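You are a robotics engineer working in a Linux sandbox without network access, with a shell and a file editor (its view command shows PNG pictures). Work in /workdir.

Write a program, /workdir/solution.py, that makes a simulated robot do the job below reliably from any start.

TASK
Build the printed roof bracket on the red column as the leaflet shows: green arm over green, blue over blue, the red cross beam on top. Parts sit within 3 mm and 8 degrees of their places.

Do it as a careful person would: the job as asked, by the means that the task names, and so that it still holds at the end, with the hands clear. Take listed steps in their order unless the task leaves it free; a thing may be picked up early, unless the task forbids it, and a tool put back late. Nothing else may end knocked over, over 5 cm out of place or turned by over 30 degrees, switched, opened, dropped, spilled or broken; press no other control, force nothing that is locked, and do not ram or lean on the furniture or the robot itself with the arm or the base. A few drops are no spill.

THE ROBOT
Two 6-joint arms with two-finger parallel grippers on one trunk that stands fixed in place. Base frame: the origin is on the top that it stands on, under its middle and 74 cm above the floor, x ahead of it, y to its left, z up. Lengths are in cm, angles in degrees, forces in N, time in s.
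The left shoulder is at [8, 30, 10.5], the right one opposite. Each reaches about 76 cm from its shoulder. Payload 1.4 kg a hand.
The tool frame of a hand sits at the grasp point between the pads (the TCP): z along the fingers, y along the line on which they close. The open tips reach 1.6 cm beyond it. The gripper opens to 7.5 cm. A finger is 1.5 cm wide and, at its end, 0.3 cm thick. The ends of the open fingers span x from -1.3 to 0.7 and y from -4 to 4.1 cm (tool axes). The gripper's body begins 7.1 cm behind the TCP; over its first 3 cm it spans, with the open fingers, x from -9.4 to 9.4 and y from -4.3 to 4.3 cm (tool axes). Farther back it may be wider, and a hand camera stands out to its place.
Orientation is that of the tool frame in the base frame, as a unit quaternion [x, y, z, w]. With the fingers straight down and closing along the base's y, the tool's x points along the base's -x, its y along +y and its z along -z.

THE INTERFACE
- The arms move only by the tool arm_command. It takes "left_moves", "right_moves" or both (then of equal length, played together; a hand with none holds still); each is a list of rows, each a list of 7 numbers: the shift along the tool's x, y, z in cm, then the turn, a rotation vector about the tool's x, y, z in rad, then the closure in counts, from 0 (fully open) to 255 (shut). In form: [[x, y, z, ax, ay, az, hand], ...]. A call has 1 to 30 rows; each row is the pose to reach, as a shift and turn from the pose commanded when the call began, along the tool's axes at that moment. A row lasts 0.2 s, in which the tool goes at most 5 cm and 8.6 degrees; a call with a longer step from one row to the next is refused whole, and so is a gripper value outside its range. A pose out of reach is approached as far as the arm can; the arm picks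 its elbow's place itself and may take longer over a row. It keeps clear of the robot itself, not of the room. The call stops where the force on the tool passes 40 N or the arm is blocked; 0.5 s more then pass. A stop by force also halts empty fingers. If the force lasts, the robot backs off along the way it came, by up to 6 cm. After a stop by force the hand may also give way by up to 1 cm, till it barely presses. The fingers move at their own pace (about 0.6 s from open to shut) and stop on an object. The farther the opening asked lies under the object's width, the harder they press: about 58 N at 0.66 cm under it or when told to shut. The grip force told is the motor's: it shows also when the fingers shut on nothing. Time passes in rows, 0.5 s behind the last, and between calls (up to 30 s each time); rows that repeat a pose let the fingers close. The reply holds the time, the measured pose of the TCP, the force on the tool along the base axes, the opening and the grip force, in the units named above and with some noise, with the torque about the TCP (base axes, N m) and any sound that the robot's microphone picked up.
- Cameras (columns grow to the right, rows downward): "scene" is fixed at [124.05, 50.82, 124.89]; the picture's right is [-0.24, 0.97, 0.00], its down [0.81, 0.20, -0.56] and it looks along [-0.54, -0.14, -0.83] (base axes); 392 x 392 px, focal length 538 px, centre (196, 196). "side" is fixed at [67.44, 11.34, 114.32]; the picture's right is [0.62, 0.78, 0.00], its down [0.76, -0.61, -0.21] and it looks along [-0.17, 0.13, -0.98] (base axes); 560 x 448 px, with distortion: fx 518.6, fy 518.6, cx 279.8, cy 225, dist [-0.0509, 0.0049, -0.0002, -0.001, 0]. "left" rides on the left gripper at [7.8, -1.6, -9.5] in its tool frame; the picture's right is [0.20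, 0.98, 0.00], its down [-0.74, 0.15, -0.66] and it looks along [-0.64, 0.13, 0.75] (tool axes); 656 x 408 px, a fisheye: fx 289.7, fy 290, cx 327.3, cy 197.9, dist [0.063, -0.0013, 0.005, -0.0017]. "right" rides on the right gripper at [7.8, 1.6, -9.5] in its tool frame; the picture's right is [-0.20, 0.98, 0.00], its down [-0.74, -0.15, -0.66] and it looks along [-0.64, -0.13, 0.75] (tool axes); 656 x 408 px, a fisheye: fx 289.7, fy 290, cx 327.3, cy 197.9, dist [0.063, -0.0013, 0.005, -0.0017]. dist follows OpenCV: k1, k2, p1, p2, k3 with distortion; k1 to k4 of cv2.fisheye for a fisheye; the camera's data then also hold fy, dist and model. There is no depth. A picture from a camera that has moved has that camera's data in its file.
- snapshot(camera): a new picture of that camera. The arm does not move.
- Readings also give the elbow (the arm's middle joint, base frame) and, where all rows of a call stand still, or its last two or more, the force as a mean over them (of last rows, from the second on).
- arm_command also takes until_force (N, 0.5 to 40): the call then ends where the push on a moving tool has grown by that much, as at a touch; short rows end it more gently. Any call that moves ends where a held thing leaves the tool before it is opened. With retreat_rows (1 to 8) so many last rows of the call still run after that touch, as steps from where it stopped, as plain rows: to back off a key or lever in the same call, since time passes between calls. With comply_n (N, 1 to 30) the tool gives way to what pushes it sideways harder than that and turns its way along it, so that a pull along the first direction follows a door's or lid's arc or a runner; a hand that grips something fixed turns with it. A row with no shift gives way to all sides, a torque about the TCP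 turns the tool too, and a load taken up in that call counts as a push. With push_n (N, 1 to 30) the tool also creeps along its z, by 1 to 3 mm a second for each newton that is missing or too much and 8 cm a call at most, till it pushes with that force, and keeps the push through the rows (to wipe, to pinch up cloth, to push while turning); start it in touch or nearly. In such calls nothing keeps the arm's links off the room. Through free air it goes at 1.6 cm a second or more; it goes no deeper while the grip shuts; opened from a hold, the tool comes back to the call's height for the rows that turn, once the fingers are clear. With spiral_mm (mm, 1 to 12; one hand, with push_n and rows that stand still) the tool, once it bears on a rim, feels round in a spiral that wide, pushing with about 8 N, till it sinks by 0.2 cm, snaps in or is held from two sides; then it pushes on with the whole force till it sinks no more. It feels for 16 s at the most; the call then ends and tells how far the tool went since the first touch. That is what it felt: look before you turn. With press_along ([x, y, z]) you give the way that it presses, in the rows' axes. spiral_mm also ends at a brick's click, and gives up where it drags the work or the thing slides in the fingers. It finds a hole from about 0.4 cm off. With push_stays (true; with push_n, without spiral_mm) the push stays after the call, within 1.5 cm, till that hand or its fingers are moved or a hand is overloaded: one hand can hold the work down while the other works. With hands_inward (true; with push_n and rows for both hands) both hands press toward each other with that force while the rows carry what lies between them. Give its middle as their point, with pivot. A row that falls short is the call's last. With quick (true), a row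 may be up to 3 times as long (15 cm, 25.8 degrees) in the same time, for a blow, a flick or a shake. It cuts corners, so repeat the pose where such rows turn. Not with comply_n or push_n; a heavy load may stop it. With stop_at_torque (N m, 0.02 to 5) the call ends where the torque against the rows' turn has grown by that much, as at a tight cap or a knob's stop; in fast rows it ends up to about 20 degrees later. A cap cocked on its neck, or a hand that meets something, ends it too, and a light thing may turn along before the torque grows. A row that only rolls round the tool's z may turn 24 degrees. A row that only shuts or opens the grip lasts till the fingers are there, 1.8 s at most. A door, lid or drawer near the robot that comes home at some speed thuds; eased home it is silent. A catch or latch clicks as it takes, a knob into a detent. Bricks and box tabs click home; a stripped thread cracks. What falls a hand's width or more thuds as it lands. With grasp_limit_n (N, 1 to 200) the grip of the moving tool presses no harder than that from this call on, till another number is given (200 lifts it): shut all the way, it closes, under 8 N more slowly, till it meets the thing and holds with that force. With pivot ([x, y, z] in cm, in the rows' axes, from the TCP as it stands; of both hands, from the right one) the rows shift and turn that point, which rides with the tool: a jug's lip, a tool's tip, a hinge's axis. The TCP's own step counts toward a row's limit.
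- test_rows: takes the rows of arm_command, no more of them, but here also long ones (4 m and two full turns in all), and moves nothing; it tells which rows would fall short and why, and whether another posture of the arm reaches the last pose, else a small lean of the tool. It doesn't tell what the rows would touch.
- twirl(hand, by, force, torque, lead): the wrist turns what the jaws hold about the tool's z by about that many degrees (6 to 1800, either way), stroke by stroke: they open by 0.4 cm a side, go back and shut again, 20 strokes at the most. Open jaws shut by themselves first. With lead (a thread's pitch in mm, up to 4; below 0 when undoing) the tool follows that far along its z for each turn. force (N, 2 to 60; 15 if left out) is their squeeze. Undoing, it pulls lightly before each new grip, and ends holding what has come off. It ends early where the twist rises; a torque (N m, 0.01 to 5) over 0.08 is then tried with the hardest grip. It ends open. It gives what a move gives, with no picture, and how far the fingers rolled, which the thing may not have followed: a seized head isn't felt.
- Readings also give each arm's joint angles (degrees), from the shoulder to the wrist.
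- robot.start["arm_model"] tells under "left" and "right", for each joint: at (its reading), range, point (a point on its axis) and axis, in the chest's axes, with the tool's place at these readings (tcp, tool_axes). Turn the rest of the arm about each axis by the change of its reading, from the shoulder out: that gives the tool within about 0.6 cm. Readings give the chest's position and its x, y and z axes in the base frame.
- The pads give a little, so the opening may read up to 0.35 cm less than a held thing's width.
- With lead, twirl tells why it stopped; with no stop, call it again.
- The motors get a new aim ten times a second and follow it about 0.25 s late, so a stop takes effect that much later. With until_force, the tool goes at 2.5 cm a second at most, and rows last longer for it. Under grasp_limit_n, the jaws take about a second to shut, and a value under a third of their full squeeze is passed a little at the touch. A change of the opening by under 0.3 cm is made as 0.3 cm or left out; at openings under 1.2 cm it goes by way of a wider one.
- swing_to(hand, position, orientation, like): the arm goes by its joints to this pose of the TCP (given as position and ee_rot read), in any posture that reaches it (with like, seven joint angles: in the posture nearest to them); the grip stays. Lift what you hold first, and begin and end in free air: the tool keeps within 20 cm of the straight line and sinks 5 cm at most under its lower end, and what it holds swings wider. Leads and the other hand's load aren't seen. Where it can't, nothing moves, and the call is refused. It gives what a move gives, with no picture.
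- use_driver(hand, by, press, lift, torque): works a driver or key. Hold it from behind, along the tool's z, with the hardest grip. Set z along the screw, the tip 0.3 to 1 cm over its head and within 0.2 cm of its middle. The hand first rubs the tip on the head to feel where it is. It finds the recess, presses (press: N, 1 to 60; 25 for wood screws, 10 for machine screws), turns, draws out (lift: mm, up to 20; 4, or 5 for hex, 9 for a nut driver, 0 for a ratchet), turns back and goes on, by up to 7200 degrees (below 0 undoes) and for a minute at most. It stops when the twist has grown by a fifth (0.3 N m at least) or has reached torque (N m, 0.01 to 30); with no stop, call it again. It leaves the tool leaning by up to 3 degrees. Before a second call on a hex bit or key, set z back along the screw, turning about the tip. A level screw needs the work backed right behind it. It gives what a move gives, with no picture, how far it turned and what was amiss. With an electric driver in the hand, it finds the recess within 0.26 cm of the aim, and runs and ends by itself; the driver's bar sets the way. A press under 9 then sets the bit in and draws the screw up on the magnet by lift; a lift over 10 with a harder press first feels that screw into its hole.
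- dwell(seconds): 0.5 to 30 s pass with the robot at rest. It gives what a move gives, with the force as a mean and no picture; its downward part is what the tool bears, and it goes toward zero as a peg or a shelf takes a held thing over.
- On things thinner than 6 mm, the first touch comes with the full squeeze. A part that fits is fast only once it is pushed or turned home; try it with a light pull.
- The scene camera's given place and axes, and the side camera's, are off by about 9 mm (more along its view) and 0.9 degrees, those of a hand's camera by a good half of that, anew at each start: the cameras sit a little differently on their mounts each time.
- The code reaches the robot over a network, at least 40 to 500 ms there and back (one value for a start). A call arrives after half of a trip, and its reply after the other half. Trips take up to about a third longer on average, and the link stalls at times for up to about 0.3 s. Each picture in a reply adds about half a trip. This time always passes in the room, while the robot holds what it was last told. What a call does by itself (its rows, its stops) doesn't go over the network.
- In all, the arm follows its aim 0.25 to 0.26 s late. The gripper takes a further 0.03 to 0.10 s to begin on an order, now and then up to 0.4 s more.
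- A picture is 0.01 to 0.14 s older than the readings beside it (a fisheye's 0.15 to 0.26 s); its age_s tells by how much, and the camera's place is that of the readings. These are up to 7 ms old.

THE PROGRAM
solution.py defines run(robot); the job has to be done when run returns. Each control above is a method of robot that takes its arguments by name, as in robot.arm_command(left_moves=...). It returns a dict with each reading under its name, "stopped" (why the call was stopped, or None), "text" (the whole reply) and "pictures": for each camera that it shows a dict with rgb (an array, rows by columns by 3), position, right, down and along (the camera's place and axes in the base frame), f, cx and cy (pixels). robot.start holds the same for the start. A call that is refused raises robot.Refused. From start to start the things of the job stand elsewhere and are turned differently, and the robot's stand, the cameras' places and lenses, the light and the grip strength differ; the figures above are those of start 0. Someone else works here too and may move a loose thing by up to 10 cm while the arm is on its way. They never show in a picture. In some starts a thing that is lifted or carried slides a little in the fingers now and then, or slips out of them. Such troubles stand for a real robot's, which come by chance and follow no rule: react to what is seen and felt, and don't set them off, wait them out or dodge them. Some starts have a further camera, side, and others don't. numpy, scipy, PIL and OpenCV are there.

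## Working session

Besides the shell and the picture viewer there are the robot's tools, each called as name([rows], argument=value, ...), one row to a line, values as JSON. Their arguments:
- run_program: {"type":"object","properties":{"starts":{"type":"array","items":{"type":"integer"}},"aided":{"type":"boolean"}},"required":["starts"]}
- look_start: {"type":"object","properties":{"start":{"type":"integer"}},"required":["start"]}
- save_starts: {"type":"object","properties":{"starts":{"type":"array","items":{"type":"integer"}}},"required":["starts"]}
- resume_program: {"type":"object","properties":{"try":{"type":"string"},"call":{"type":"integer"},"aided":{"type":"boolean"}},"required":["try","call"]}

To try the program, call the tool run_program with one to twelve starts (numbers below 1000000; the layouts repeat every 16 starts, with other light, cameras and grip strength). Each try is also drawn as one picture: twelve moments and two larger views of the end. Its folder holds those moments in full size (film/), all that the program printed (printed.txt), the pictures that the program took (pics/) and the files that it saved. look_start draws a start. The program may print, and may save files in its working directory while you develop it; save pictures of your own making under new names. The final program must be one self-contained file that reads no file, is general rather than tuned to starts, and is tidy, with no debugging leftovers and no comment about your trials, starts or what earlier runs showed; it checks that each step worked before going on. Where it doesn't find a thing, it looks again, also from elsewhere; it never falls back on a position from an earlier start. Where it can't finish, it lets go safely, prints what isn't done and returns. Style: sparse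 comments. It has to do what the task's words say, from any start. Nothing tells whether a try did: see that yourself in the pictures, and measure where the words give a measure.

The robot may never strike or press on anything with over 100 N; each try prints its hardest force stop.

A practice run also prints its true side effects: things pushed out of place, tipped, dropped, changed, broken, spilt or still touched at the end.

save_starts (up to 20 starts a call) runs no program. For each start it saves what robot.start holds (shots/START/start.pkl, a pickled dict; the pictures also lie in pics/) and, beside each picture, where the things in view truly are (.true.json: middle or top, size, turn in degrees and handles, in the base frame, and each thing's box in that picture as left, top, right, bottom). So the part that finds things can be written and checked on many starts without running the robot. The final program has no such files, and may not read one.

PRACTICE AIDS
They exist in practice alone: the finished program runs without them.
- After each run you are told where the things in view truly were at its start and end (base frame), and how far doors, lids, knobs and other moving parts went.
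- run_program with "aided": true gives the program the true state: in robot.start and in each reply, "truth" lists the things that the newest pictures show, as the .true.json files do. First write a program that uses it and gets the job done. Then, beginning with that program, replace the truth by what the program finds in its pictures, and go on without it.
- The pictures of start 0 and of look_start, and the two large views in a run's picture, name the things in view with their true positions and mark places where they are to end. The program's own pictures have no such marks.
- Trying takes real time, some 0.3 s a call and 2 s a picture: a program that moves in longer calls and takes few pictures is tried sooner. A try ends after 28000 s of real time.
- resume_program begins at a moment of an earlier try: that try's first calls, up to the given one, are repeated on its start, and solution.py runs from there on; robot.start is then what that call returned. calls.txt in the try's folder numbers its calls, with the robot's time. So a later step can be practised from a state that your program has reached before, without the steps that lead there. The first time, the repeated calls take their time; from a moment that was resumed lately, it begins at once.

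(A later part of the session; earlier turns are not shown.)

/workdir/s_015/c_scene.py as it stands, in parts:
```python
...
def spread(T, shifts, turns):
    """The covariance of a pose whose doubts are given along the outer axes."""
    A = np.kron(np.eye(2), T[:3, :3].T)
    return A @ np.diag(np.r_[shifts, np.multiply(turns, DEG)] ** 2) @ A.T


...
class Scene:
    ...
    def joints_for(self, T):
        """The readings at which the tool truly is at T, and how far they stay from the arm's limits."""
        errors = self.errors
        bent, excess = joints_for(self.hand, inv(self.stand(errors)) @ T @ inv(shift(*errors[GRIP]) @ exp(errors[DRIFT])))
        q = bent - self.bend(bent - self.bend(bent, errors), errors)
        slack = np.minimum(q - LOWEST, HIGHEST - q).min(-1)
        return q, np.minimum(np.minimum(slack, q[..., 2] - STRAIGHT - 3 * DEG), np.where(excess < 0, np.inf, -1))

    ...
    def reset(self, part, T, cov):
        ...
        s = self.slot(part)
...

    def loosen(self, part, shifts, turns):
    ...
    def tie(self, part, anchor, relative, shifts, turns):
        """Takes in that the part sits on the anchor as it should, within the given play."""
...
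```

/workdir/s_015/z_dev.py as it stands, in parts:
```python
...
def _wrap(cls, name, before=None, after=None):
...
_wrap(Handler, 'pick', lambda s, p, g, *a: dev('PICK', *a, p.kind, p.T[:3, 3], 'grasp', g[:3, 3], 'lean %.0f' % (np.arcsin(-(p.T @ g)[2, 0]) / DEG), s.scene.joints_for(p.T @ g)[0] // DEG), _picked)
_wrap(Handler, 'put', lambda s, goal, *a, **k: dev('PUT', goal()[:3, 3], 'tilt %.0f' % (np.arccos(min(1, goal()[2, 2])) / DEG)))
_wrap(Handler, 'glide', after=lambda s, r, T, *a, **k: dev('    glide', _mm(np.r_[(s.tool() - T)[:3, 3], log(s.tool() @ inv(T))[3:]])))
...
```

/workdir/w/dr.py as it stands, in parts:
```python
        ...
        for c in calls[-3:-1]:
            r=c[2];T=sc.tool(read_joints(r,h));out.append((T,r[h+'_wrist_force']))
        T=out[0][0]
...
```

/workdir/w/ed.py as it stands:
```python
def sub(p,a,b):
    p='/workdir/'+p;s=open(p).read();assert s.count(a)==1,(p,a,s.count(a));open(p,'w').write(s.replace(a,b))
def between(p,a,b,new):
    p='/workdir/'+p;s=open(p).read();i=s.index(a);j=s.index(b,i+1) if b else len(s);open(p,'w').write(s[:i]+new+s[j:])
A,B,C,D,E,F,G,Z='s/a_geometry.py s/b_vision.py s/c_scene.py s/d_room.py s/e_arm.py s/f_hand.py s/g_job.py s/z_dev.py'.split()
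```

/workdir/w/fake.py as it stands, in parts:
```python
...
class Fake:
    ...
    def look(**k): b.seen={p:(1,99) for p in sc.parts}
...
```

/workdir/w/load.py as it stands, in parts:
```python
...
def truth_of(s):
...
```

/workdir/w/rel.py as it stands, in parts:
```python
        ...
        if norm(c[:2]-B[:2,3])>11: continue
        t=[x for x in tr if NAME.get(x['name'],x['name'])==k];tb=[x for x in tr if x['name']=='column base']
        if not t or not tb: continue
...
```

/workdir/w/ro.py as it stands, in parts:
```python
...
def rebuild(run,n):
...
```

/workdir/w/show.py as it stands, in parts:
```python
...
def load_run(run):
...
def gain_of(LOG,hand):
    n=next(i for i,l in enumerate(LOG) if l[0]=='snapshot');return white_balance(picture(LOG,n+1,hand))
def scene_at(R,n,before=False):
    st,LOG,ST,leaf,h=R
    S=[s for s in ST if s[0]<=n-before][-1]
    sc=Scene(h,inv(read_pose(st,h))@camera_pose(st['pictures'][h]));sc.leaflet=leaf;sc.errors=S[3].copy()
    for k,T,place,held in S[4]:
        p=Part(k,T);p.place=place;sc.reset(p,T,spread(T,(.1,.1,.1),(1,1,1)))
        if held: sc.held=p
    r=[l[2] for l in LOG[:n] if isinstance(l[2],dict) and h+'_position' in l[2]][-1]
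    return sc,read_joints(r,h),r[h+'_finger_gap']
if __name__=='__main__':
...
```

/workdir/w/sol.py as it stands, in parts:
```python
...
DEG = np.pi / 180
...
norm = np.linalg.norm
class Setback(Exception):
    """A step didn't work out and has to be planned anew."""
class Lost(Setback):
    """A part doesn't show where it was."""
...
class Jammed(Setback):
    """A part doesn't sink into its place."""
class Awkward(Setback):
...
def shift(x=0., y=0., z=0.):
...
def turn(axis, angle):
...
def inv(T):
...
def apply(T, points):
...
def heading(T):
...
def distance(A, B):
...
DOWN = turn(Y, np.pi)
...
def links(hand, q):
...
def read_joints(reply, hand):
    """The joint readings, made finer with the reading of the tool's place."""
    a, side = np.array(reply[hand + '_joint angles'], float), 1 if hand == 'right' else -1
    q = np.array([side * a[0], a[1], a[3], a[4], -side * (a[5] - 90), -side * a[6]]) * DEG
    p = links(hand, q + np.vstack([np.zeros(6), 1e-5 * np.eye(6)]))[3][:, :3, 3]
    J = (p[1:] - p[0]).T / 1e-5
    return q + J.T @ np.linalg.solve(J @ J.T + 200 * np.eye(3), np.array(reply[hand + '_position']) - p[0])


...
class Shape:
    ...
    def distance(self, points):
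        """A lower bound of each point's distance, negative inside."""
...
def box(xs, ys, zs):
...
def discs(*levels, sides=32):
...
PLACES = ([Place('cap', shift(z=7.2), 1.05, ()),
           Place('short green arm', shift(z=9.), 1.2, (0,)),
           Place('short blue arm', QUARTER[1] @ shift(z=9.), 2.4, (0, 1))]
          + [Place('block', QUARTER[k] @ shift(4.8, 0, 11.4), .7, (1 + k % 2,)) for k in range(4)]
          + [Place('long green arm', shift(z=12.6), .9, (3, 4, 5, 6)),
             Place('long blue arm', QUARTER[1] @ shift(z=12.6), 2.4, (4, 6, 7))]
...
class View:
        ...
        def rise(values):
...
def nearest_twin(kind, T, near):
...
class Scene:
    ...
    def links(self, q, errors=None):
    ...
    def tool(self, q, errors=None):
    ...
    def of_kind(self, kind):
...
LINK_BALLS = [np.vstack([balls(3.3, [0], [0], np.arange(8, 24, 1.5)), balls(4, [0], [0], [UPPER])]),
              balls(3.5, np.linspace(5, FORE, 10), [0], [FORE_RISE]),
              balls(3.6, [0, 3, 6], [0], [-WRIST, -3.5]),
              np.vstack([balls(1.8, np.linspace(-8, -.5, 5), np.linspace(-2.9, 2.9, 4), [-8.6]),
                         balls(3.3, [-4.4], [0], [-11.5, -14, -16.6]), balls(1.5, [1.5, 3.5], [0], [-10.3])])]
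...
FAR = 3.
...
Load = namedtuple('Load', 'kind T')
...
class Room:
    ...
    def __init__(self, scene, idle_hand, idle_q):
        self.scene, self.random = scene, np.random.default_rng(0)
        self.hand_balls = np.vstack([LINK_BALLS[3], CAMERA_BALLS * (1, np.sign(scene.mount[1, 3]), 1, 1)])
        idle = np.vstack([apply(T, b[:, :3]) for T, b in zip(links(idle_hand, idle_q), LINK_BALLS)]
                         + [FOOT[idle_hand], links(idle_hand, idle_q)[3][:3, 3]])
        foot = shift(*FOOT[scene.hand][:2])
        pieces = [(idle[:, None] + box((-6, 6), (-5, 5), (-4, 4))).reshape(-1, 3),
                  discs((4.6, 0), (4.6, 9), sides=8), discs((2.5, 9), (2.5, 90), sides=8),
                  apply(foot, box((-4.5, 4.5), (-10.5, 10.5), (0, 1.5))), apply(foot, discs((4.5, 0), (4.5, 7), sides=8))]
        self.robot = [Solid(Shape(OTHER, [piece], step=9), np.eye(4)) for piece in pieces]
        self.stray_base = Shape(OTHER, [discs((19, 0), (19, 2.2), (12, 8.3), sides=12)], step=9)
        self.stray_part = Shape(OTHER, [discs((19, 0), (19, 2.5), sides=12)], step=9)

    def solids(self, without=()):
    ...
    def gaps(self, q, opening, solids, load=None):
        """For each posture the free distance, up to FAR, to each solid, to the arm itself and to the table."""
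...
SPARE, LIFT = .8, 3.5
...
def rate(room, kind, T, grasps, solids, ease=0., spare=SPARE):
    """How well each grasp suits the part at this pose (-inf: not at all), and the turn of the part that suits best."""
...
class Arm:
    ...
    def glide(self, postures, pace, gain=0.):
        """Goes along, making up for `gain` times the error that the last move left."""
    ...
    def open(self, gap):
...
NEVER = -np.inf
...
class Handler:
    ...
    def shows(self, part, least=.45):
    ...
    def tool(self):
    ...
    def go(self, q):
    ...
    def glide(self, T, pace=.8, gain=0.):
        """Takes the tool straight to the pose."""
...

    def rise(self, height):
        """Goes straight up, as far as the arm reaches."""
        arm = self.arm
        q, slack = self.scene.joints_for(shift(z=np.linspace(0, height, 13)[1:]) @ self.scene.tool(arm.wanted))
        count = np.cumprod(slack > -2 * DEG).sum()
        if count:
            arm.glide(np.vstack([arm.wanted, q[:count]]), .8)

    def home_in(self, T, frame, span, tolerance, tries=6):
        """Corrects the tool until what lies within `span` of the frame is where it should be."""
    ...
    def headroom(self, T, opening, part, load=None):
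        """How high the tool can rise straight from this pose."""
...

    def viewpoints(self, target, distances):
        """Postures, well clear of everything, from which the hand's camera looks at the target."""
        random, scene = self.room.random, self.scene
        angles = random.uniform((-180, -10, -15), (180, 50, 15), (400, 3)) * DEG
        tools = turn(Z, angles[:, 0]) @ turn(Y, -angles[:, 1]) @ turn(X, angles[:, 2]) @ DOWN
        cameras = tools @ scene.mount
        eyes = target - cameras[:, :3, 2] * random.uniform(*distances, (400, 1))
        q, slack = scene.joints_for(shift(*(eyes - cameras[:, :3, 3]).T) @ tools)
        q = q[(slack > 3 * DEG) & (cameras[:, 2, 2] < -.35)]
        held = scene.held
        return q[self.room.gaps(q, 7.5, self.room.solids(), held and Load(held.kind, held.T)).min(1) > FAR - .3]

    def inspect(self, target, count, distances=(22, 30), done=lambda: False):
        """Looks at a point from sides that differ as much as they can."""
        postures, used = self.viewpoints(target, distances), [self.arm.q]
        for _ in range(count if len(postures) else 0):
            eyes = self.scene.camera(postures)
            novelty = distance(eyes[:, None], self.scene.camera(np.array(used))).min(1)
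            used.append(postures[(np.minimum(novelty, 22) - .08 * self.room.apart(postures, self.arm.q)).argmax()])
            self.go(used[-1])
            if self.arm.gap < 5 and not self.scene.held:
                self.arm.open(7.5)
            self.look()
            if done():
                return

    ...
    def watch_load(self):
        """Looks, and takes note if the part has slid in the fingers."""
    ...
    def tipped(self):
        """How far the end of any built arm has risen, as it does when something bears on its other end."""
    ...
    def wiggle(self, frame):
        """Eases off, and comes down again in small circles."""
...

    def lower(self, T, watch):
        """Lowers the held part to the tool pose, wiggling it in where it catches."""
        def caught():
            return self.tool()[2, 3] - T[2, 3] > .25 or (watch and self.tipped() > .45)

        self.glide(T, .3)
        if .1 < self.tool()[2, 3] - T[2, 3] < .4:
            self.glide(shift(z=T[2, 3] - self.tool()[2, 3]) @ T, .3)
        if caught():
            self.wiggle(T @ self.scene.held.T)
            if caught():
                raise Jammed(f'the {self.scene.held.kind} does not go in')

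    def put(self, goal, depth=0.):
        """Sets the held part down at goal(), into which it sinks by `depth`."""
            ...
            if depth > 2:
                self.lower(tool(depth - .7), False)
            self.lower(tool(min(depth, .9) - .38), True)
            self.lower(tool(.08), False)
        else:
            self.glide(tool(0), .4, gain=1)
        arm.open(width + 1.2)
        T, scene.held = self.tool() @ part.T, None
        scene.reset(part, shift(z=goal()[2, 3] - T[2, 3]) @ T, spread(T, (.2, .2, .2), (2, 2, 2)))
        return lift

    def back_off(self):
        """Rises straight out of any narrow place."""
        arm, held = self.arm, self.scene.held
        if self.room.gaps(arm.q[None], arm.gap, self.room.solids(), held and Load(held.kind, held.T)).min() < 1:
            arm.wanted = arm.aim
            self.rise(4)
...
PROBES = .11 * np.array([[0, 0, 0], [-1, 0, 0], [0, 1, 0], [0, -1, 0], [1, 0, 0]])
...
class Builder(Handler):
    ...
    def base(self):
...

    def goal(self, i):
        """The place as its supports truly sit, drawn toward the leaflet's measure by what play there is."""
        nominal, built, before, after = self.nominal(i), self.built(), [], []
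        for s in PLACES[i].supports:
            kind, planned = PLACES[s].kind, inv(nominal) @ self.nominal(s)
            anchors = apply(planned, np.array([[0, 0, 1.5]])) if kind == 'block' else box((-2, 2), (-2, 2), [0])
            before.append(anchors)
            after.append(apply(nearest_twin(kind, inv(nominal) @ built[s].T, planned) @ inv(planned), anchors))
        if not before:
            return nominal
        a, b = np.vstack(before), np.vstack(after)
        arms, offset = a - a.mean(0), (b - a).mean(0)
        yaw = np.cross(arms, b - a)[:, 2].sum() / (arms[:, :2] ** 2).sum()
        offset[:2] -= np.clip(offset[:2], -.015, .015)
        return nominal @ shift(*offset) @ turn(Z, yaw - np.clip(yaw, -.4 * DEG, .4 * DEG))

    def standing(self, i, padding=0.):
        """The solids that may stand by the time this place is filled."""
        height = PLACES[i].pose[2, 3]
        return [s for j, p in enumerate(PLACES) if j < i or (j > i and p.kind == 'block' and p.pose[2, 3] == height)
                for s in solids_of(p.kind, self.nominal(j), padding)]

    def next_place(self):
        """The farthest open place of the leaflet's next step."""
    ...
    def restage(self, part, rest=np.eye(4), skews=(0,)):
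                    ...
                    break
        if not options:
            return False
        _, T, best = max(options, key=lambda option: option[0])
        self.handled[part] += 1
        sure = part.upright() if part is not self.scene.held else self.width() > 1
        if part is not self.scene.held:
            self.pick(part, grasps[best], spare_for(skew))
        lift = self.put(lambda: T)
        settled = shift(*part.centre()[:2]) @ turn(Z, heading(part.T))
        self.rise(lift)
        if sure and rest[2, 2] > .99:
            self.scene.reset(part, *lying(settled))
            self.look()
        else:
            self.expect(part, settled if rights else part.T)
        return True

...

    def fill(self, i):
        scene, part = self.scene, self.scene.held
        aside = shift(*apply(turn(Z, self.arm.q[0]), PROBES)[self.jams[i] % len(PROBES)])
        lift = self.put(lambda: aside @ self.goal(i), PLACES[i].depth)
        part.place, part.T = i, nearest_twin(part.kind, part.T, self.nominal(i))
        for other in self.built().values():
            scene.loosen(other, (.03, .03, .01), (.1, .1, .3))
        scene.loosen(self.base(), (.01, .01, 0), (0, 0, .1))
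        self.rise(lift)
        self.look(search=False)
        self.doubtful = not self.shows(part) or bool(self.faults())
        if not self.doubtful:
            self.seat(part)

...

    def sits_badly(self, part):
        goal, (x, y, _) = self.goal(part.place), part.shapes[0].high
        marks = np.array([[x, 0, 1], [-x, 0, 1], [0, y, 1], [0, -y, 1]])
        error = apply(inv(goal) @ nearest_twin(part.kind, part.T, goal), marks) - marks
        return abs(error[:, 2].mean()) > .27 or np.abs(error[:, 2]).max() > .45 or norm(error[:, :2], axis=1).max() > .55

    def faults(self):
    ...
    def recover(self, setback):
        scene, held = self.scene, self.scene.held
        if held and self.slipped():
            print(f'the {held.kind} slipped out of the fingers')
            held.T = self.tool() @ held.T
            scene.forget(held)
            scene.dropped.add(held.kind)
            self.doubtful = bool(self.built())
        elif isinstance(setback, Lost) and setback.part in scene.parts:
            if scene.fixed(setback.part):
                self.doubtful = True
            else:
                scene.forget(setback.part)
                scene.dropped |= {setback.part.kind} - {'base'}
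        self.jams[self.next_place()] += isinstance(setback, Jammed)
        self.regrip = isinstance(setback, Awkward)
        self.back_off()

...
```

View /workdir/w/a.png

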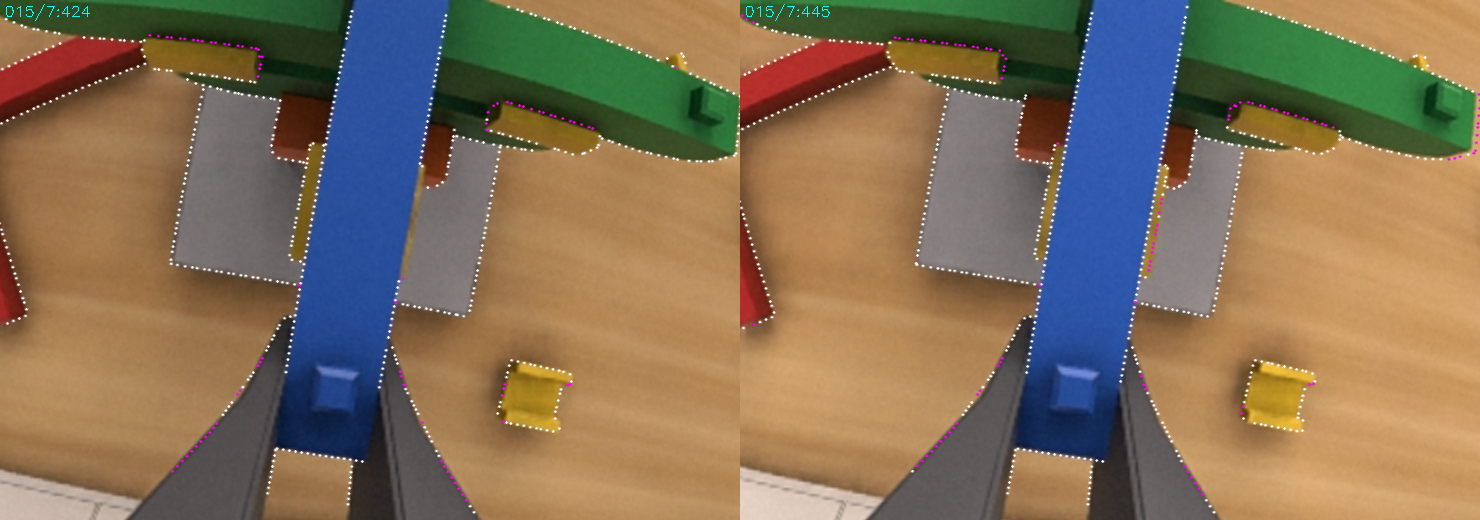

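```bash
cd /workdir/w; python rel.py 015/7 | tr '|' '\n' | grep "LB\|LG" | tr '\n' '|'; echo; cat > t1.py <<'EOF'
from show import *
run=sys.argv[1];R=load_run(run.replace('/','_start'));st,LOG,ST,leaf,h=R
for n in map(int,sys.argv[2:]):
    tr=LOG[n-1][2]['truth'];b=[x for x in tr if x['name']=='column base'][0]
    B=shift(*b['centre'][:2])@turn(Z,b['yaw']*DEG)
    print(n,' | '.join('%s %s %.0f'%(''.join(w[0] for w in x['name'].split()[:2]),apply(inv(B),np.array([x['centre']]))[0].round(2),(x['yaw']-b['yaw']+45)%90-45) for x in tr if x['centre'][2]>5))
    sc,q,gap=scene_at(R,n);B=sc.of_kind('base')[0].T;B=nearest_twin('base',B,turn(Z,b['yaw']*DEG))
    print('  bel',' | '.join('%s %s %.1f'%(''.join(w[0] for w in p.kind.split()[:2]),(inv(B)@T)[:3,3].round(2),(heading(inv(B)@T)/DEG+45)%90-45) for p in sc.parts for T in [sc.tool(q)@p.T if p is sc.held else p.T] if T[2,3]>5))
EOF
python t1.py 015/7 424 445 572 583; grep PLACED ../runs/015_start7/dev.txt | sed 's/  */ /g' | cut -c1-120
```

```text
 387 LG z18.2 [-0.4 -0.4 0.7] y0.1 | 391 LG z14.0 [-0.4 -0.0 0.4] y0.0 | 420 LB z18.3 [-0.8 0.3 0.7] y-0.6 | 424 LB z15.2 [-0.5 -0.3 0.8] y-0.7 | 441 LB z18.7 [-0.6 0.7 0.9] y0.1 | 445 LB z15.4 [-0.5 0.8 0.4] y-0.7 | 459 LB z18.8 [-0.5 2.0 0.7] y-0.7 | 463 LB z15.4 [-0.9 1.3 0.0] y-0.4 | 475 LB z18.9 [-1.1 1.0 0.6] y-0.7 | 479 LB z15.4 [-0.5 0.9 -0.2] y-0.8 | 491 LB z18.9 [-0.8 1.3 -0.3] y-0.6 | 495 LB z15.4 [-1.1 1.2 0.3] y0.1 | 512 LB z18.9 [-0.1 0.5 0.3] y-0.5 | 516 LB z15.7 [-0.5 0.7 0.4] y-0.0 | 528 LB z18.4 [-0.3 0.5 -0.4] y-0.7 | 532 LB z15.5 [-0.9 1.6 0.6] y0.2 | 541 LB z18.9 [-1.0 1.3 0.4] y-0.1 | 545 LB z15.4 [-0.8 0.8 -0.3] y-0.6 | 556 LB z18.8 [-1.1 1.0 0.3] y0.1 | 560 LB z15.4 [-1.0 1.3 0.1] y-0.1 | 568 LB z18.9 [-0.5 1.6 0.5] y0.1 | 572 LB z15.4 [-0.8 1.4 -0.2] y0.1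 |
424 cb [-0.07  0.07  8.7 ] 1 | sg [-0.07  0.07 10.6 ] 1 | sb [-0.07  0.07 10.6 ] 1 | bb [ 4.81  0.2  12.5 ] 1 | lg [ 0.28 -0.   14.2 ] 1 | lb [ 0.28 -0.   16.7 ] 1 | bb [-0.01 -4.74 12.5 ] 0 | bb [-0.06  4.81 12.5 ] 0 | bb [-4.74  0.01 12.5 ] 1 | l [ 4.39 28.71 13.3 ] -1
  bel b [-4.85  0.05 11.43] 0.3 | b [ 0.   -4.73 11.44] 0.0 | b [-0.07  4.88 11.43] 0.0 | sg [-0.07  0.08  9.05] 0.5 | c [-0.09  0.04  7.23] 0.2 | lb [ 0.14  0.01 15.19] 0.3 | sb [-0.07  0.07  9.05] 0.3 | b [ 4.76  0.12 11.46] 0.2 | lg [ 0.19  0.06 12.65] 0.5
445 cb [-0.07  0.07  8.7 ] 1 | sg [ 0.   0.  10.6] 1 | sb [ 0.   0.  10.6] 1 | bb [ 4.81  0.06 12.5 ] 1 | lg [ 0.42 -0.01 14.2 ] 1 | lb [ 0.28 -0.   16.9 ] 1 | bb [ 0.13 -4.74 12.5 ] 1 | bb [-0.13  4.88 12.5 ] 1 | bb [-4.81 -0.06 12.5 ] 1 | l [ 4.39 28.71 13.3 ] -1
  bel b [-4.84  0.04 11.43] 0.4 | b [ 0.01 -4.73 11.45] 0.0 | b [-0.09  4.88 11.45] 0.0 | sg [-0.06  0.09  9.05] 0.6 | c [-0.08  0.04  7.23] 0.2 | lb [ 0.21  0.1  15.34] 0.3 | sb [-0.07  0.07  9.05] 0.4 | b [ 4.78  0.12 11.46] 0.2 | lg [ 0.21  0.05 12.66] 0.5
572 cb [0.  0.  8.7] 0 | sg [ 0.07 -0.07 10.6 ] 0 | sb [ 0.07 -0.07 10.6 ] 1 | bb [ 4.88 -0.01 12.5 ] 0 | lg [ 0.21 -0.07 14.2 ] 0 | lb [ 0.42 -0.15 17.  ] 0 | bb [ 0.06 -4.81 12.5 ] 0 | bb [ 0.01  4.74 12.5 ] 0 | bb [-4.74 -0.13 12.5 ] 0 | l [ 4.39 28.71 13.3 ] -1
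  bel b [-4.8   0.01 11.42] 0.5 | b [ 0.03 -4.75 11.45] 0.0 | b [-0.1   4.82 11.6 ] -1.2 | sg [-0.04  0.07  9.06] 0.4 | c [-0.06  0.05  7.24] 0.1 | lb [ 0.35  0.03 15.39] 0.1 | sb [-0.05  0.06  9.06] 0.4 | b [ 4.8   0.07 11.47] 0.1 | lg [ 0.27  0.02 12.67] 0.5
583 cb [0.  0.  8.7] 0 | sg [ 0.07 -0.07 10.6 ] 0 | sb [ 0.   0.  10.6] 0 | bb [ 4.88 -0.01 12.5 ] 0 | lg [ 0.07 -0.07 14.2 ] 0 | lb [ 0.07 -0.07 14.2 ] 0 | bb [ 0.06 -4.81 12.5 ] 0 | bb [ 0.01  4.74 12.5 ] 0 | bb [-4.74 -0.13 12.5 ] 0 | l [ 4.39 28.71 13.3 ] -1
  bel b [-4.79  0.02 11.42] 0.6 | b [ 0.   -4.75 11.45] 0.1 | b [-0.06  4.84 11.6 ] -0.9 | sg [-0.03  0.06  9.06] 0.2 | c [-0.03  0.07  7.24] 0.0 | lb [ 0.02  0.02 12.73] -0.2 | sb [-0.05  0.06  9.06] 0.4 | b [ 4.83  0.02 11.47] 0.0 | lg [ 0.23  0.   12.67] -0.0
 172 334.8 PLACED 0 cap [-1.8 -0.2 0.2 0.1 -0.2 -0.0] goal [-0.0 0.0 -0.0 -0.0 0.0 0.0] (1.0, 123)
 202 384.3 PLACED 1 short green arm [-2.8 0.0 0.5 0.2 -0.2 -0.1] goal [-1.9 0.0 0.5 -0.0 0.0 0.0] (0.9166666666666666, 9
 232 435.8 PLACED 2 short blue arm [1.1 0.3 0.1 -0.1 0.1 0.0] goal [1.0 0.5 0.1 0.0 0.0 -0.0] (1.0, 74)
 259 482.1 PLACED 3 block [-0.4 1.2 0.2 0.1 0.0 0.2] goal [-0.7 1.1 0.3 -0.0 0.0 -0.0] (0.9836065573770492, 61)
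 290 532.3 PLACED 6 block [-0.5 -0.1 0.3 0.2 0.0 0.1] goal [-0.5 -0.2 0.2 -0.0 -0.0 0.0] (0.8974358974358975, 78)
 324 591.8 PLACED 4 block [0.8 0.4 0.2 -0.3 0.2 0.1] goal [0.5 0.7 0.2 -0.0 0.0 0.0] (1.0, 66)
 356 646.5 PLACED 5 block [1.2 0.5 0.3 -0.1 -0.2 0.2] goal [1.0 0.4 0.4 -0.0 0.0 0.5] (1.0, 59)
 405 732.9 PLACED 7 long green arm [-0.1 0.3 0.5 -0.0 -0.5 0.4] goal [-0.7 0.5 0.4 -0.0 0.0 0.0] (0.9398496240601504, 13
 583 1076.2 PLACED 8 long blue arm [0.3 -0.2 0.8 -0.4 -0.1 -0.3] goal [0.1 -1.3 0.8 -0.0 0.0 0.0] (1.0, 120)
 612 1123.5 PLACED 9 block [0.6 -0.4 0.7 -0.1 0.2 -0.1] goal [1.1 -0.5 0.8 -0.0 0.0 0.0] (1.0, 85)
 646 1174.5 PLACED 12 block [0.2 0.5 0.7 0.2 -0.0 -0.1] goal [0.1 0.1 0.8 -0.0 -0.0 0.0] (1.0, 78)
 673 1218.1 PLACED 10 block [0.4 -0.5 0.3 -0.3 0.0 0.4] goal [0.0 -0.7 0.4 0.0 0.0 0.0] (0.8448275862068966, 58)
 701 1263.7 PLACED 11 block [-0.7 -1.0 -0.0 0.0 -0.1 -0.7] goal [-0.3 -0.7 -0.0 -0.0 -0.0 -0.0] (1.0, 70)
 733 1318.1 PLACED 13 cross beam [0.8 -0.5 0.3 -0.0 -0.1 -0.1] goal [0.4 0.2 0.4 0.0 -0.0 -0.0] (0.9523809523809523, 231
```

```bash
cd /workdir/w; awk '$1>=360 && $1<=405' ../runs/015_start7/dev.txt | sed 's/  */ /g' | cut -c1-130 | grep -v "glide.*XX" | tail -32; python t1.py 015/7 391 405 | grep -o "^[0-9]*\|lg [^|]*"; for s in 0 3 6 15; do python t1.py 015/$s $(grep "PLACED [17] " ../runs/015_start$s/dev.txt | awk '{print $1}') | grep -o "^[0-9]*\|[ls]g [^|]*" | tr '\n' ' '; echo; done
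```

```text
 366 671.3 look n=15 LB:0.61/107
 367 675.2 travel 1 free 2.8 [ 0.04 -0.56 0.44 0.15 0.08 -0.1 ]
 368 675.2 look n=15 P:0.57/44
 369 678.3 travel 1 free 3.0 [ 0.15 -0.2 0.11 0.29 -0.23 0.11]
 370 678.3 look n=15 
 371 681.7 travel 1 free 3.0 [ 0.24 -0.02 -0.16 0.03 -0.41 0.12]
 372 681.7 look n=15 
 372 681.7 PICK long green arm [18.18 23.88 0.01] grasp [-2.14 0. 2.04] lean 22 [-43. -30. 149. 60. 20. 89.]
 374 687.6 travel 1 free 2.7 [ 0.16 0.24 -0.06 -0.23 -0.15 -0.43]
 376 688.5 look n=15 B:0.60/43
 377 691.4 glide [-0.7 -0.4 0.7 -0.1 0.2 -0.1]
 377 691.4 home 0.79 [-0.7 -0.4 0.7 -0.1 0.2 -0.1]
 378 693.4 glide [-2.3 0.6 -0.1 -0.1 0.3 -0.2]
 379 695.1 glide [0.5 -1.1 0.7 -0.3 -0.2 0.3]
 380 695.1 look n=15 
 381 697.1 glide [0.9 -0.4 0.0 -0.1 -0.0 -0.2]
 383 699.5 home 0.48 [-0.3 0.4 -0.5 0.3 0.1 -0.1]
 385 704.9 gap 1.76
 385 704.9 PUT [48.88 39.97 12.69] tilt 0
 386 709.0 travel 1 free 3.0 [-0.12 0.07 -0.1 0.55 -0.12 0.45]
 387 709.0 look n=15 held 0.88/107 [0.3 0.2 0.3 0.0 0.5 0.2]
 388 711.7 glide [-1.7 -1.3 -4.4 -0.1 1.2 -0.0]
 389 713.3 glide [-0.3 -0.7 0.3 -0.1 -0.4 -0.1]
 390 714.6 glide [-0.0 0.2 0.5 -0.1 -0.3 -0.0]
 391 714.6 look n=15 held 0.95/99 [0.3 0.1 0.4 -0.1 0.5 0.2]
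 399 724.7 home 0.66 [-0.4 -0.1 -1.2 -0.1 0.2 0.1]
 400 726.5 glide [0.2 0.0 -3.1 -0.1 0.4 0.1]
 401 726.5 tipped 0.04
 402 728.7 glide [1.7 0.5 -1.1 0.1 0.1 0.1]
 405 732.9 look n=15 
 405 732.9 PLACED 7 long green arm [-0.1 0.3 0.5 -0.0 -0.5 0.4] goal [-0.7 0.5 0.4 -0.0 0.0 0.0] (0.9398496240601504, 133)
 405 732.9 PICK long blue arm [28.64 23.78 -0. ] grasp [-9. 0. 2.06] lean -30 [-70. 4. 137. 51. 25. -62.]
391
lg [ 0.   0.  15.5] 0 
lg [-0.1   0.01 13.95] 0.0
405
lg [ 0.28 -0.   14.2 ] 1 
lg [ 0.12  0.02 12.67] 0.4
226 sg [-0.07 -0.07 10.6 ] 0  sg [-0.05  0.01  8.97] 0.1 412 sg [ 0.07  0.07 10.6 ] 0  lg [ 0.21  0.06 14.2 ] 0  lg [ 0.06  0.13 12.63] -0.1  sg [-0.04  0.12  9.04] -0.1  
195 sg [ 0.06  0.36 10.6 ] 0  sg [0.03 0.17 9.02] 0.0  371 sg [-0.    0.14 10.6 ] 0  lg [ 0.07  0.07 14.2 ] 0  lg [ 0.08  0.04 12.49] -0.1  sg [-0.03  0.01  9.  ] -0.6  
227 sg [-0.04 -0.09 10.6 ] 1  sg [-0.16 -0.05  9.03] 0.1 404 sg [ 0.  -0.  10.6] 2  lg [ 0.04  0.09 14.2 ] 2  lg [-0.07 -0.09 12.61] 1.5  sg [-0.04 -0.1   8.99] 1.5  
232 sg [ 0.28  0.03 10.6 ] 0  sg [0.01 0.02 9.08] 0.0  412 sg [ 0.14  0.02 10.6 ] 0  lg [ 0.36 -0.03 14.2 ] 0  sg [-0.07  0.06  9.04] -0.5  lg [ 0.16  0.03 12.62] 0.1  
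```

```bash
cd /workdir/w; cat > t2.py <<'EOF'
from show import *
run=sys.argv[1];R=load_run(run.replace('/','_start'));st,LOG,ST,leaf,h=R
for n in range(int(sys.argv[2]),int(sys.argv[3])):
    name,kw,r=LOG[n-1]
    if name=='snapshot': continue
    if not isinstance(r,dict): print(n,name,r);continue
    o=[k for k in r if 'reach' in k]
    print(n,name,len(kw.get(h+'_moves',[])),r[h+'_position'],read_joints(r,h)//DEG,r[h+'_joint angles'][2],r[h+'_finger_gap'],r[h+'_wrist_force'],r[o[0]] if o else '')
EOF
python t2.py 015/3 123 165; python t2.py 015/3 549 556; awk '$1>=141 && $1<=165' ../runs/015_start3/dev.txt | sed 's/  */ /g' | cut -c1-130 | grep -v "glide" | head; python t2.py 015/5 1 1490 | grep -B2 -A1 "[a-z]$" | grep -v "^--" | head
```

```text
123 arm_command 30 [9.75, -16.28, 17.1] [ 88. -27. 113.  85.  -5.  30.] 0.0 4.23 [1.4, 1.2, 1.4] 
124 arm_command 12 [-1.97, -11.95, 9.68] [117. -17. 123.  64.   5.  37.] 0.0 4.23 [0.7, 1.2, 1.4] row 11 (row 11: the arm would meet the robot's body; short by 0.8 cm and 2.0 degrees)
125 swing_to 0 [-1.94, -11.96, 9.65] [116. -17. 123.  64.   5.  37.] 0.0 4.23 [0.2, 0.9, 0.2] 
126 arm_command 5 [0.19, -12.72, 8.81] [116. -15. 125.  67.   1.  40.] 0.0 4.23 [-1.6, -0.4, -0.1] 
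127 arm_command 1 [0.24, -12.73, 8.81] [116. -15. 125.  67.   1.  40.] 0.0 7.46 [-0.6, 0.1, 0.9] 
129 arm_command 7 [0.21, -12.77, 8.62] [116. -15. 125.  66.   1.  40.] 0.0 7.46 [-0.4, -0.2, -0.8] row 2 (row 2: the arm would meet the robot's body; short by 0.6 cm and 0.0 degrees)
130 swing_to ('it found no way there; nothing moved',)
131 arm_command 4 [0.21, -12.77, 8.62] [116. -15. 125.  66.   1.  40.] 0.0 7.46 [-0.1, -0.3, 0.8] row 2 (row 2: the arm would meet the robot's body; short by 0.3 cm and 0.0 degrees)
132 swing_to ('it found no way there; nothing moved',)
133 arm_command 5 [0.21, -12.77, 8.62] [116. -15. 125.  66.   1.  40.] 0.0 7.46 [0.9, -1.0, -0.2] row 1 (row 1: the arm would meet the robot's body; short by 0.4 cm and 0.0 degrees)
134 swing_to ('it found no way there; nothing moved',)
135 arm_command 5 [0.21, -12.77, 8.62] [116. -15. 125.  66.   1.  40.] 0.0 7.46 [-0.6, -0.6, 0.6] row 1 (row 1: the arm would meet the robot's body; short by 0.5 cm and 1.0 degrees)
136 swing_to ('it found no way there; nothing moved',)
137 arm_command 22 [0.21, -12.77, 8.62] [116. -15. 125.  66.   1.  40.] 0.0 7.46 [0.4, -0.4, 1.2] row 2 (row 2: the arm would meet the robot's body; short by 0.9 cm and 5.0 degrees)
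138 swing_to ('it found no way there; nothing moved',)
139 arm_command 5 [0.21, -12.77, 8.62] [116. -15. 125.  66.   1.  40.] 0.0 7.46 [-0.2, -0.2, 0.1] row 1 (row 1: the arm would meet the robot's body; short by 0.4 cm and 0.0 degrees)
140 swing_to ('it found no way there; nothing moved',)
141 arm_command 4 [0.21, -12.77, 8.62] [116. -15. 125.  66.   1.  40.] 0.0 7.46 [-0.4, -0.6, -0.1] row 2 (row 2: the arm would meet the robot's body; short by 0.4 cm and 0.0 degrees)
142 swing_to ('it found no way there; nothing moved',)
143 arm_command 22 [-2.05, -13.86, 8.94] [114. -26. 131.  61. -10. -48.] 0.0 7.46 [-0.6, 1.0, 1.1] 
144 arm_command 1 [-2.05, -13.86, 8.94] [114. -26. 131.  61. -10. -48.] 0.0 7.46 [0.2, 0.1, 1.4] 
146 arm_command 7 [-2.21, -13.52, 5.63] [114. -24. 138.  53. -10. -48.] 0.0 7.46 [0.2, -0.1, 1.1] 
147 arm_command 6 [-2.21, -13.6, 4.01] [115. -23. 141.  49. -10. -48.] 0.0 7.46 [1.9, -0.1, 0.9] 
148 arm_command 5 [-2.26, -13.54, 3.19] [115. -23. 142.  47. -10. -48.] 0.0 7.46 [0.8, -0.2, 1.9] 
150 arm_command 3 [-2.43, -13.45, 2.58] [115. -22. 143.  45. -10. -49.] 0.0 7.46 [0.9, -0.3, 0.2] 
151 arm_command 2 [-2.29, -13.62, 2.6] [115. -22. 143.  45. -10. -49.] 0.0 7.46 [-0.5, 0.4, -0.3] 
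152 arm_command 1 [-2.28, -13.64, 2.6] [115. -22. 143.  45. -10. -49.] 0.0 5.56 [1.3, -0.1, -0.5] 
153 arm_command 11 [-2.22, -13.71, 8.93] [115. -25. 130.  62. -10. -49.] 0.0 5.56 [0.5, -0.8, -1.4] 
154 swing_to 0 [-2.19, -13.68, 9.21] [115. -25. 130.  62. -10. -48.] 0.0 5.56 [-1.4, 1.0, 0.0] 
155 arm_command 22 [31.33, -35.78, 16.05] [-14.  -6. 100.  75.  12.  55.] 0.0 5.56 [-0.6, 1.2, -1.8] 
157 arm_command 8 [31.48, -35.83, 12.04] [-14.  -6. 110.  65.  12.  54.] 0.0 5.56 [-0.3, 0.2, -0.6] 
158 arm_command 4 [31.36, -35.97, 11.2] [-14.  -7. 112.  63.  12.  54.] 0.0 5.56 [1.9, 0.8, 0.0] 
159 arm_command 4 [31.48, -35.94, 11.19] [-14.  -7. 112.  63.  12.  54.] 0.0 5.56 [0.4, 0.3, 0.0] 
161 arm_command 2 [31.46, -35.92, 11.04] [-14.  -7. 112.  63.  12.  54.] 0.0 5.56 [-0.2, 0.3, -1.0] 
162 arm_command 2 [31.45, -35.89, 11.03] [-14.  -7. 112.  63.  12.  54.] 0.0 5.56 [0.2, 0.5, -0.1] 
163 arm_command 5 [31.32, -35.88, 10.24] [-14.  -7. 114.  61.  12.  54.] 0.0 5.56 [0.7, 0.0, 0.0] 
164 arm_command 4 [31.36, -35.89, 9.69] [-14.  -7. 115.  60.  12.  54.] 0.0 5.56 [0.7, 0.5, 0.3] 
549 arm_command 3 [35.01, -36.42, 20.52] [-11.  -3.  88.  74. -13. -36.] 0.0 1.71 [3.8, -0.9, 2.6] 
550 arm_command 4 [35.1, -36.53, 20.37] [-11.  -3.  89.  73. -13. -36.] 0.0 1.71 [1.0, -1.1, 2.2] 
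551 arm_command 1 [35.03, -36.51, 20.28] [-11.  -3.  89.  73. -13. -36.] 0.0 2.9 [-0.1, 0.3, 0.1] 
552 arm_command 11 [34.93, -36.47, 26.19] [-11.   2.  69.  87. -13. -36.] 0.0 2.9 [-1.5, -0.7, -1.2] row 11 (row 11: joint 4 at its end (1 is at the shoulder); short by 0.5 cm and 0.0 degrees)
553 swing_to 0 [34.92, -36.47, 26.19] [-11.   2.  69.  87. -13. -36.] 0.0 2.9 [0.0, 0.3, 0.3] 
554 arm_command 12 [24.35, -34.49, 21.43] [-15. -22. 100.  83.   6.  21.] 0.0 2.9 [0.9, -0.9, 0.1] 
555 arm_command 1 [24.28, -34.47, 21.41] [-15. -22. 100.  82.   6.  21.] 0.0 7.49 [0.9, 0.0, -0.8] 
 141 293.2 SETBACK right hand out of reach, approached as far as the arm can
 141 293.2 PICK cap [ -0.95 -12.52 0. ] grasp [-2.17 0. 2.67] lean 15 [114. -23. 144. 45. -10. -48.]
 142 293.2 REFUSED swing_to it found no way there; nothing moved
 143 301.1 travel 2 free 2.1 [ 0.12 -0.08 0.45 -0.03 0.04 0.09]
 145 302.2 look n=15 P:0.47/19 B:0.62/24
 146 305.6 home 0.48 [0.4 -0.1 -0.6 0.1 0.2 0.1]
 149 309.7 look n=15 
 151 313.4 home 0.49 [0.3 -0.3 -1.0 -0.2 -0.3 0.1]
 153 318.7 gap 5.56
 153 318.7 PUT [ 31.91 -34.75 7.26] tilt 0
```

```bash
cd /workdir/w; cat > t3.py <<'EOF'
from ro import *
R,sc,room,q,gap=rebuild('015/3',122)
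LOG=R[1];h=R[4]
sc.errors[:]=0
for n in (123,124,126,127,129,143,146,150,153):
    r=LOG[n-1][2];q=read_joints(r,h);fr=sc.links(q)
    room2=room
    out=[]
    for name,T,b in (('up',fr[0],LINK_BALLS[0]),('fore',fr[1],LINK_BALLS[1]),('wr',fr[2],LINK_BALLS[2]),('hand',fr[3],room.hand_balls[:-2]),('cam',fr[3],room.hand_balls[-2:])):
        P=apply(T,b[:,:3]);d=norm(P[:,:2],axis=1)-b[:,3];k=d.argmin();out.append('%s %.1f z%.0f'%(name,d[k],P[k,2]))
    print(n,out)
EOF
python t3.py; python - <<'EOF'
import sys;sys.path.insert(0,'/workdir/w')
from load import *
for s in range(16):
    print(s,[(k,T[:2,3].round(0).tolist()) for k,T in truth_of(s) if norm(T[:2,3])<22])
EOF
```

```text
123 ['up 28.8 z18', 'fore 13.2 z41', 'wr 7.1 z35', 'hand 9.8 z26', 'cam 24.0 z27']
124 ['up 27.5 z18', 'fore 9.3 z34', 'wr 5.1 z28', 'hand 7.1 z19', 'cam 15.3 z19']
126 ['up 27.3 z18', 'fore 8.5 z33', 'wr 4.8 z26', 'hand 7.0 z18', 'cam 15.7 z19']
127 ['up 27.3 z18', 'fore 8.5 z33', 'wr 4.7 z26', 'hand 6.9 z18', 'cam 15.8 z19']
129 ['up 27.3 z18', 'fore 8.5 z33', 'wr 4.8 z26', 'hand 7.0 z17', 'cam 15.7 z19']
143 ['up 28.7 z18', 'fore 12.1 z33', 'wr 6.1 z27', 'hand 6.3 z19', 'cam 20.5 z17']
146 ['up 28.5 z18', 'fore 11.9 z30', 'wr 5.9 z24', 'hand 6.1 z16', 'cam 20.2 z14']
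150 ['up 28.2 z18', 'fore 11.9 z27', 'wr 6.1 z21', 'hand 6.1 z13', 'cam 20.2 z11']
153 ['up 28.5 z18', 'fore 11.8 z33', 'wr 6.0 z27', 'hand 6.2 z19', 'cam 20.3 z17']
0 []
1 [('cap', [21.0, -3.0])]
2 [('cap', [17.0, 6.0]), ('block', [21.0, -3.0])]
3 [('cap', [-0.0, -12.0])]
4 []
5 [('short blue arm', [20.0, -3.0])]
6 [('cap', [19.0, -1.0])]
7 []
8 [('cap', [18.0, 1.0])]
9 [('cap', [15.0, 6.0])]
10 [('cap', [2.0, -15.0])]
11 [('short blue arm', [2.0, -18.0]), ('block', [12.0, -15.0])]
12 []
13 [('short green arm', [16.0, -11.0])]
14 [('cap', [16.0, -4.0]), ('block', [19.0, 4.0])]
15 [('short blue arm', [20.0, 3.0])]
```

View /workdir/shots/3/pics/000_scene.png

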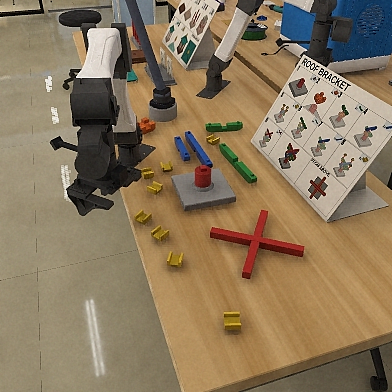

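```bash
cd /workdir/w; cat > e1.py <<'EOF'
from ed import *
sub(D,'''                  discs((4.6, 0), (4.6, 9), sides=8), discs((2.5, 9), (2.5, 90), sides=8),''',
'''                  discs((4.6, 0), (4.6, 9), sides=12), discs((4.6, 9), (5.3, 20), (5.3, 90), sides=12),''')
sub(F,'np.cumprod(slack > -2 * DEG).sum()','np.cumprod(slack > min(slack[0], 0) - .5 * DEG).sum()')
between(F,'    def viewpoints(','    def inspect(','''    def viewpoints(self, target, distances):
        """Postures, well clear of everything, from which the hand's camera looks at the target; farther off if need be."""
        random, scene, held, found = self.room.random, self.scene, self.scene.held, np.zeros((0, 6))
        for farther in (0, 0, 5, 10, 15, 20, 25):
            angles = random.uniform((-180, -10, -20), (180, 55, 20), (400, 3)) * DEG
            tools = turn(Z, angles[:, 0]) @ turn(Y, -angles[:, 1]) @ turn(X, angles[:, 2]) @ DOWN
            cameras = tools @ scene.mount
            eyes = target - cameras[:, :3, 2] * (random.uniform(*distances, (400, 1)) + farther)
            q, slack = scene.joints_for(shift(*(eyes - cameras[:, :3, 3]).T) @ tools)
            q = q[(slack > 3 * DEG) & (cameras[:, 2, 2] < -.35)]
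            free = self.room.gaps(q, 7.5, self.room.solids(), held and Load(held.kind, held.T)).min(1)
            found = np.vstack([found, q[free > FAR - .3]])
            if len(found) >= 15:
                break
        return found

''')
between(F,'    def lower(self, T, watch):','    def back_off(','''    def holding(self, T, lift=0.):
        """The tool's pose when the held part, turned as it is, hangs `lift` above T."""
        part = self.scene.held
        return shift(z=lift) @ nearest_twin(part.kind, T, self.tool() @ part.T) @ inv(part.T)

    def align(self, T, lift, tolerance, tries):
        reach = max(4, .7 * self.scene.held.shapes[0].high[0])
        self.home_in(self.holding(T, lift), shift(z=lift) @ T, reach, tolerance, tries)

    def lower(self, goal, lift, watch=False):
        """Lowers the held part to `lift` above the goal, wiggling it in where it catches."""
        def caught():
            return self.tool()[2, 3] - T[2, 3] > .25 or (watch and self.tipped() > .45)

        T = self.holding(goal, lift)
        self.glide(T, .3)
        if .1 < self.tool()[2, 3] - T[2, 3] < .4:
            self.glide(shift(z=T[2, 3] - self.tool()[2, 3]) @ T, .3)
        if caught():
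            self.wiggle(T @ self.scene.held.T)
            if caught():
                raise Jammed(f'the {self.scene.held.kind} does not go in')

    def bring(self, goal, depth=0.):
        """Brings the held part close over goal(), into which it is to sink by `depth`; tells the headroom there."""
        scene, part = self.scene, self.scene.held
        kind, planned, width = part.kind, goal(), self.width()

        def tool(lift):
            return shift(z=lift) @ goal() @ twin @ inv(part.T)

        def check():
            if not self.watch_load() and depth:
                raise Awkward(part)
            if distance(goal(), planned) > 1.2:
                raise Setback('the base stands otherwise than thought')
            bracket = [p for p in scene.parts if p.kind == 'base' or p.place is not None]
            if depth and not any(map(self.shows, bracket)):
                raise Lost(bracket[0]) if len(bracket) == 1 and self.seen[bracket[0]][1] > 30 else Awkward(part)
            q, slack = scene.joints_for(tool(np.array([0, depth + .4])))
            if slack.min() < 0 or self.room.gaps(q, width + SPARE, self.room.solids()).min() < 0:
                raise Awkward(part)

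        score, (twin,) = rate(self.room, kind, planned, inv(part.T)[None], self.room.solids(), ease=.15)
        if score[0] == NEVER:
            raise Awkward(part)
        lift = self.headroom(tool(0), width + SPARE, part, Load(kind, part.T))
        self.go(scene.joints_for(tool(lift))[0])
        check()
        self.glide(tool(min(lift, depth + 1.3)))
        self.glide(tool(depth + .8), .4, gain=1)
        self.glide(tool(depth + .4), .4, gain=1)
        if depth:
            check()
        return lift

    def release(self, height, doubts=(.2, .2, .2)):
        """Lets go of the part, which comes to rest at this height."""
        scene, part = self.scene, self.scene.held
        self.arm.open(self.width() + 1.2)
        T, scene.held = self.tool() @ part.T, None
        scene.reset(part, shift(z=height - T[2, 3]) @ T, spread(T, doubts, (2, 2, 2)))

''')
sub(F,'''self, height, doubts=(.2, .2, .2)):''','self, height):')
sub(F,'spread(T, doubts, (2, 2, 2))','spread(T, (.2, .2, .2), (2, 2, 2))')
sub(G,'''        lift = self.put(lambda: T)
''','''        lift = self.bring(lambda: T)
        self.glide(self.holding(T), .4, gain=1)
        self.release(T[2, 3])
''')
between(G,'    def goal(self, i):','    def standing(','''    def goal(self, i, which=slice(None)):
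        """The place as its supports, or some of them, truly sit."""
        nominal, built, before, after = self.nominal(i), self.built(), [], []
        for s in PLACES[i].supports[which]:
            kind, planned = PLACES[s].kind, inv(nominal) @ self.nominal(s)
            anchors = apply(planned, np.array([[0, 0, 1.5]])) if kind == 'block' else box((-2, 2), (-2, 2), [0])
            before.append(anchors)
            after.append(apply(nearest_twin(kind, inv(nominal) @ built[s].T, planned) @ inv(planned), anchors))
        if not before:
            return nominal
        a, b = np.vstack(before), np.vstack(after)
        arms = a - a.mean(0)
        return nominal @ shift(*(b - a).mean(0)) @ turn(Z, np.cross(arms, b - a)[:, 2].sum() / (arms[:, :2] ** 2).sum())

''')
between(G,'    def fill(self, i):','    def sits_badly(','''    def insert(self, i):
        """Lowers the held part into its place. A blue arm enters the green one's notch, and then draws it into line."""
        place, entry = PLACES[i], slice(-1 if 'blue' in PLACES[i].kind else 0, None)
        aside = shift(*apply(turn(Z, self.arm.q[0]), PROBES)[self.jams[i] % len(PROBES)])
        lift = self.bring(lambda: aside @ self.goal(i, entry), place.depth)
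        goal = aside @ self.goal(i, entry)
        self.align(goal, place.depth + .3, .04, 8)
        if 'blue' in place.kind:
            self.lower(goal, place.depth - .7)
            self.scene.loosen(self.built()[place.supports[-1]], (.15, .15, 0), (0, 0, .5))
            goal = aside @ self.goal(i, slice(-1))
            self.align(goal, place.depth - .8, .06, 3)
        self.lower(goal, min(place.depth, .9) - .38, watch=True)
        self.lower(goal, .08)
        if place.kind != 'block':
            # The stack has some play, and goes along as the part is drawn to the leaflet's measure.
            self.align(shift(z=goal[2, 3] - self.nominal(i)[2, 3]) @ self.nominal(i), .25, .09, 3)
        self.release(goal[2, 3])
        return lift

    def fill(self, i):
        scene, part = self.scene, self.scene.held
        lift = self.insert(i)
        part.place, part.T = i, nearest_twin(part.kind, part.T, self.nominal(i))
        for other in self.built().values():
            scene.loosen(other, (.06, .06, .01), (.1, .1, .6))
        scene.loosen(self.base(), (.02, .02, 0), (0, 0, .1))
        self.rise(lift)
        self.look(search=False)
        self.doubtful = not self.shows(part) or bool(self.faults())
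        if not self.doubtful:
            self.seat(part)

    def seat(self, part):
        place = PLACES[part.place]
        anchors = [(self.built()[s], PLACES[s].pose) for s in place.supports] or [(self.base(), np.eye(4))]
        play = np.array([.1, .1, .02])
        for anchor, T in anchors:
            relative = inv(T) @ place.pose
            self.scene.tie(part, anchor, relative, play + (.3 * ('green' in part.kind), 0, 0), (.4, .4, 2))

''')
sub(G,'''        play = np.array([.1, .1, .02])
        for anchor, T in anchors:
            relative = inv(T) @ place.pose
            self.scene.tie(part, anchor, relative, play + (.3 * ('green' in part.kind), 0, 0), (.4, .4, 2))
''','''        play = (.4 if 'green' in part.kind else .1, .1, .02)
        for anchor, T in anchors:
            self.scene.tie(part, anchor, inv(T) @ place.pose, play, (.4, .4, 2))
''')
sub(G,'''        self.jams[self.next_place()] += isinstance(setback, Jammed)
''','''        elif isinstance(setback, Jammed):
            self.jams[self.next_place()] += 1
''')
sub(Z,"_wrap(Handler, 'put', lambda","_wrap(Handler, 'bring', lambda")
EOF
python e1.py; grep -n "def tie" -A3 ../s/c_scene.py | head -3; OMP_NUM_THREADS=1 python fake.py 3 10 11
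```

```text
124:    def tie(self, part, anchor, relative, shifts, turns):
125-        """Takes in that the part sits on the anchor as it should, within the given play."""
126-        H = np.zeros((6, len(self.cov)))
3 B* B* B* B* C SG SB B B B B LG LB B B B B CB calls 298 rows 2065 t23
10 B* C SG SB B B B B LG LB B B B B* B CB calls 268 rows 1768 t14
11 B* C SG SB B B B B LG LB B B B B CB calls 253 rows 1703 t19
```

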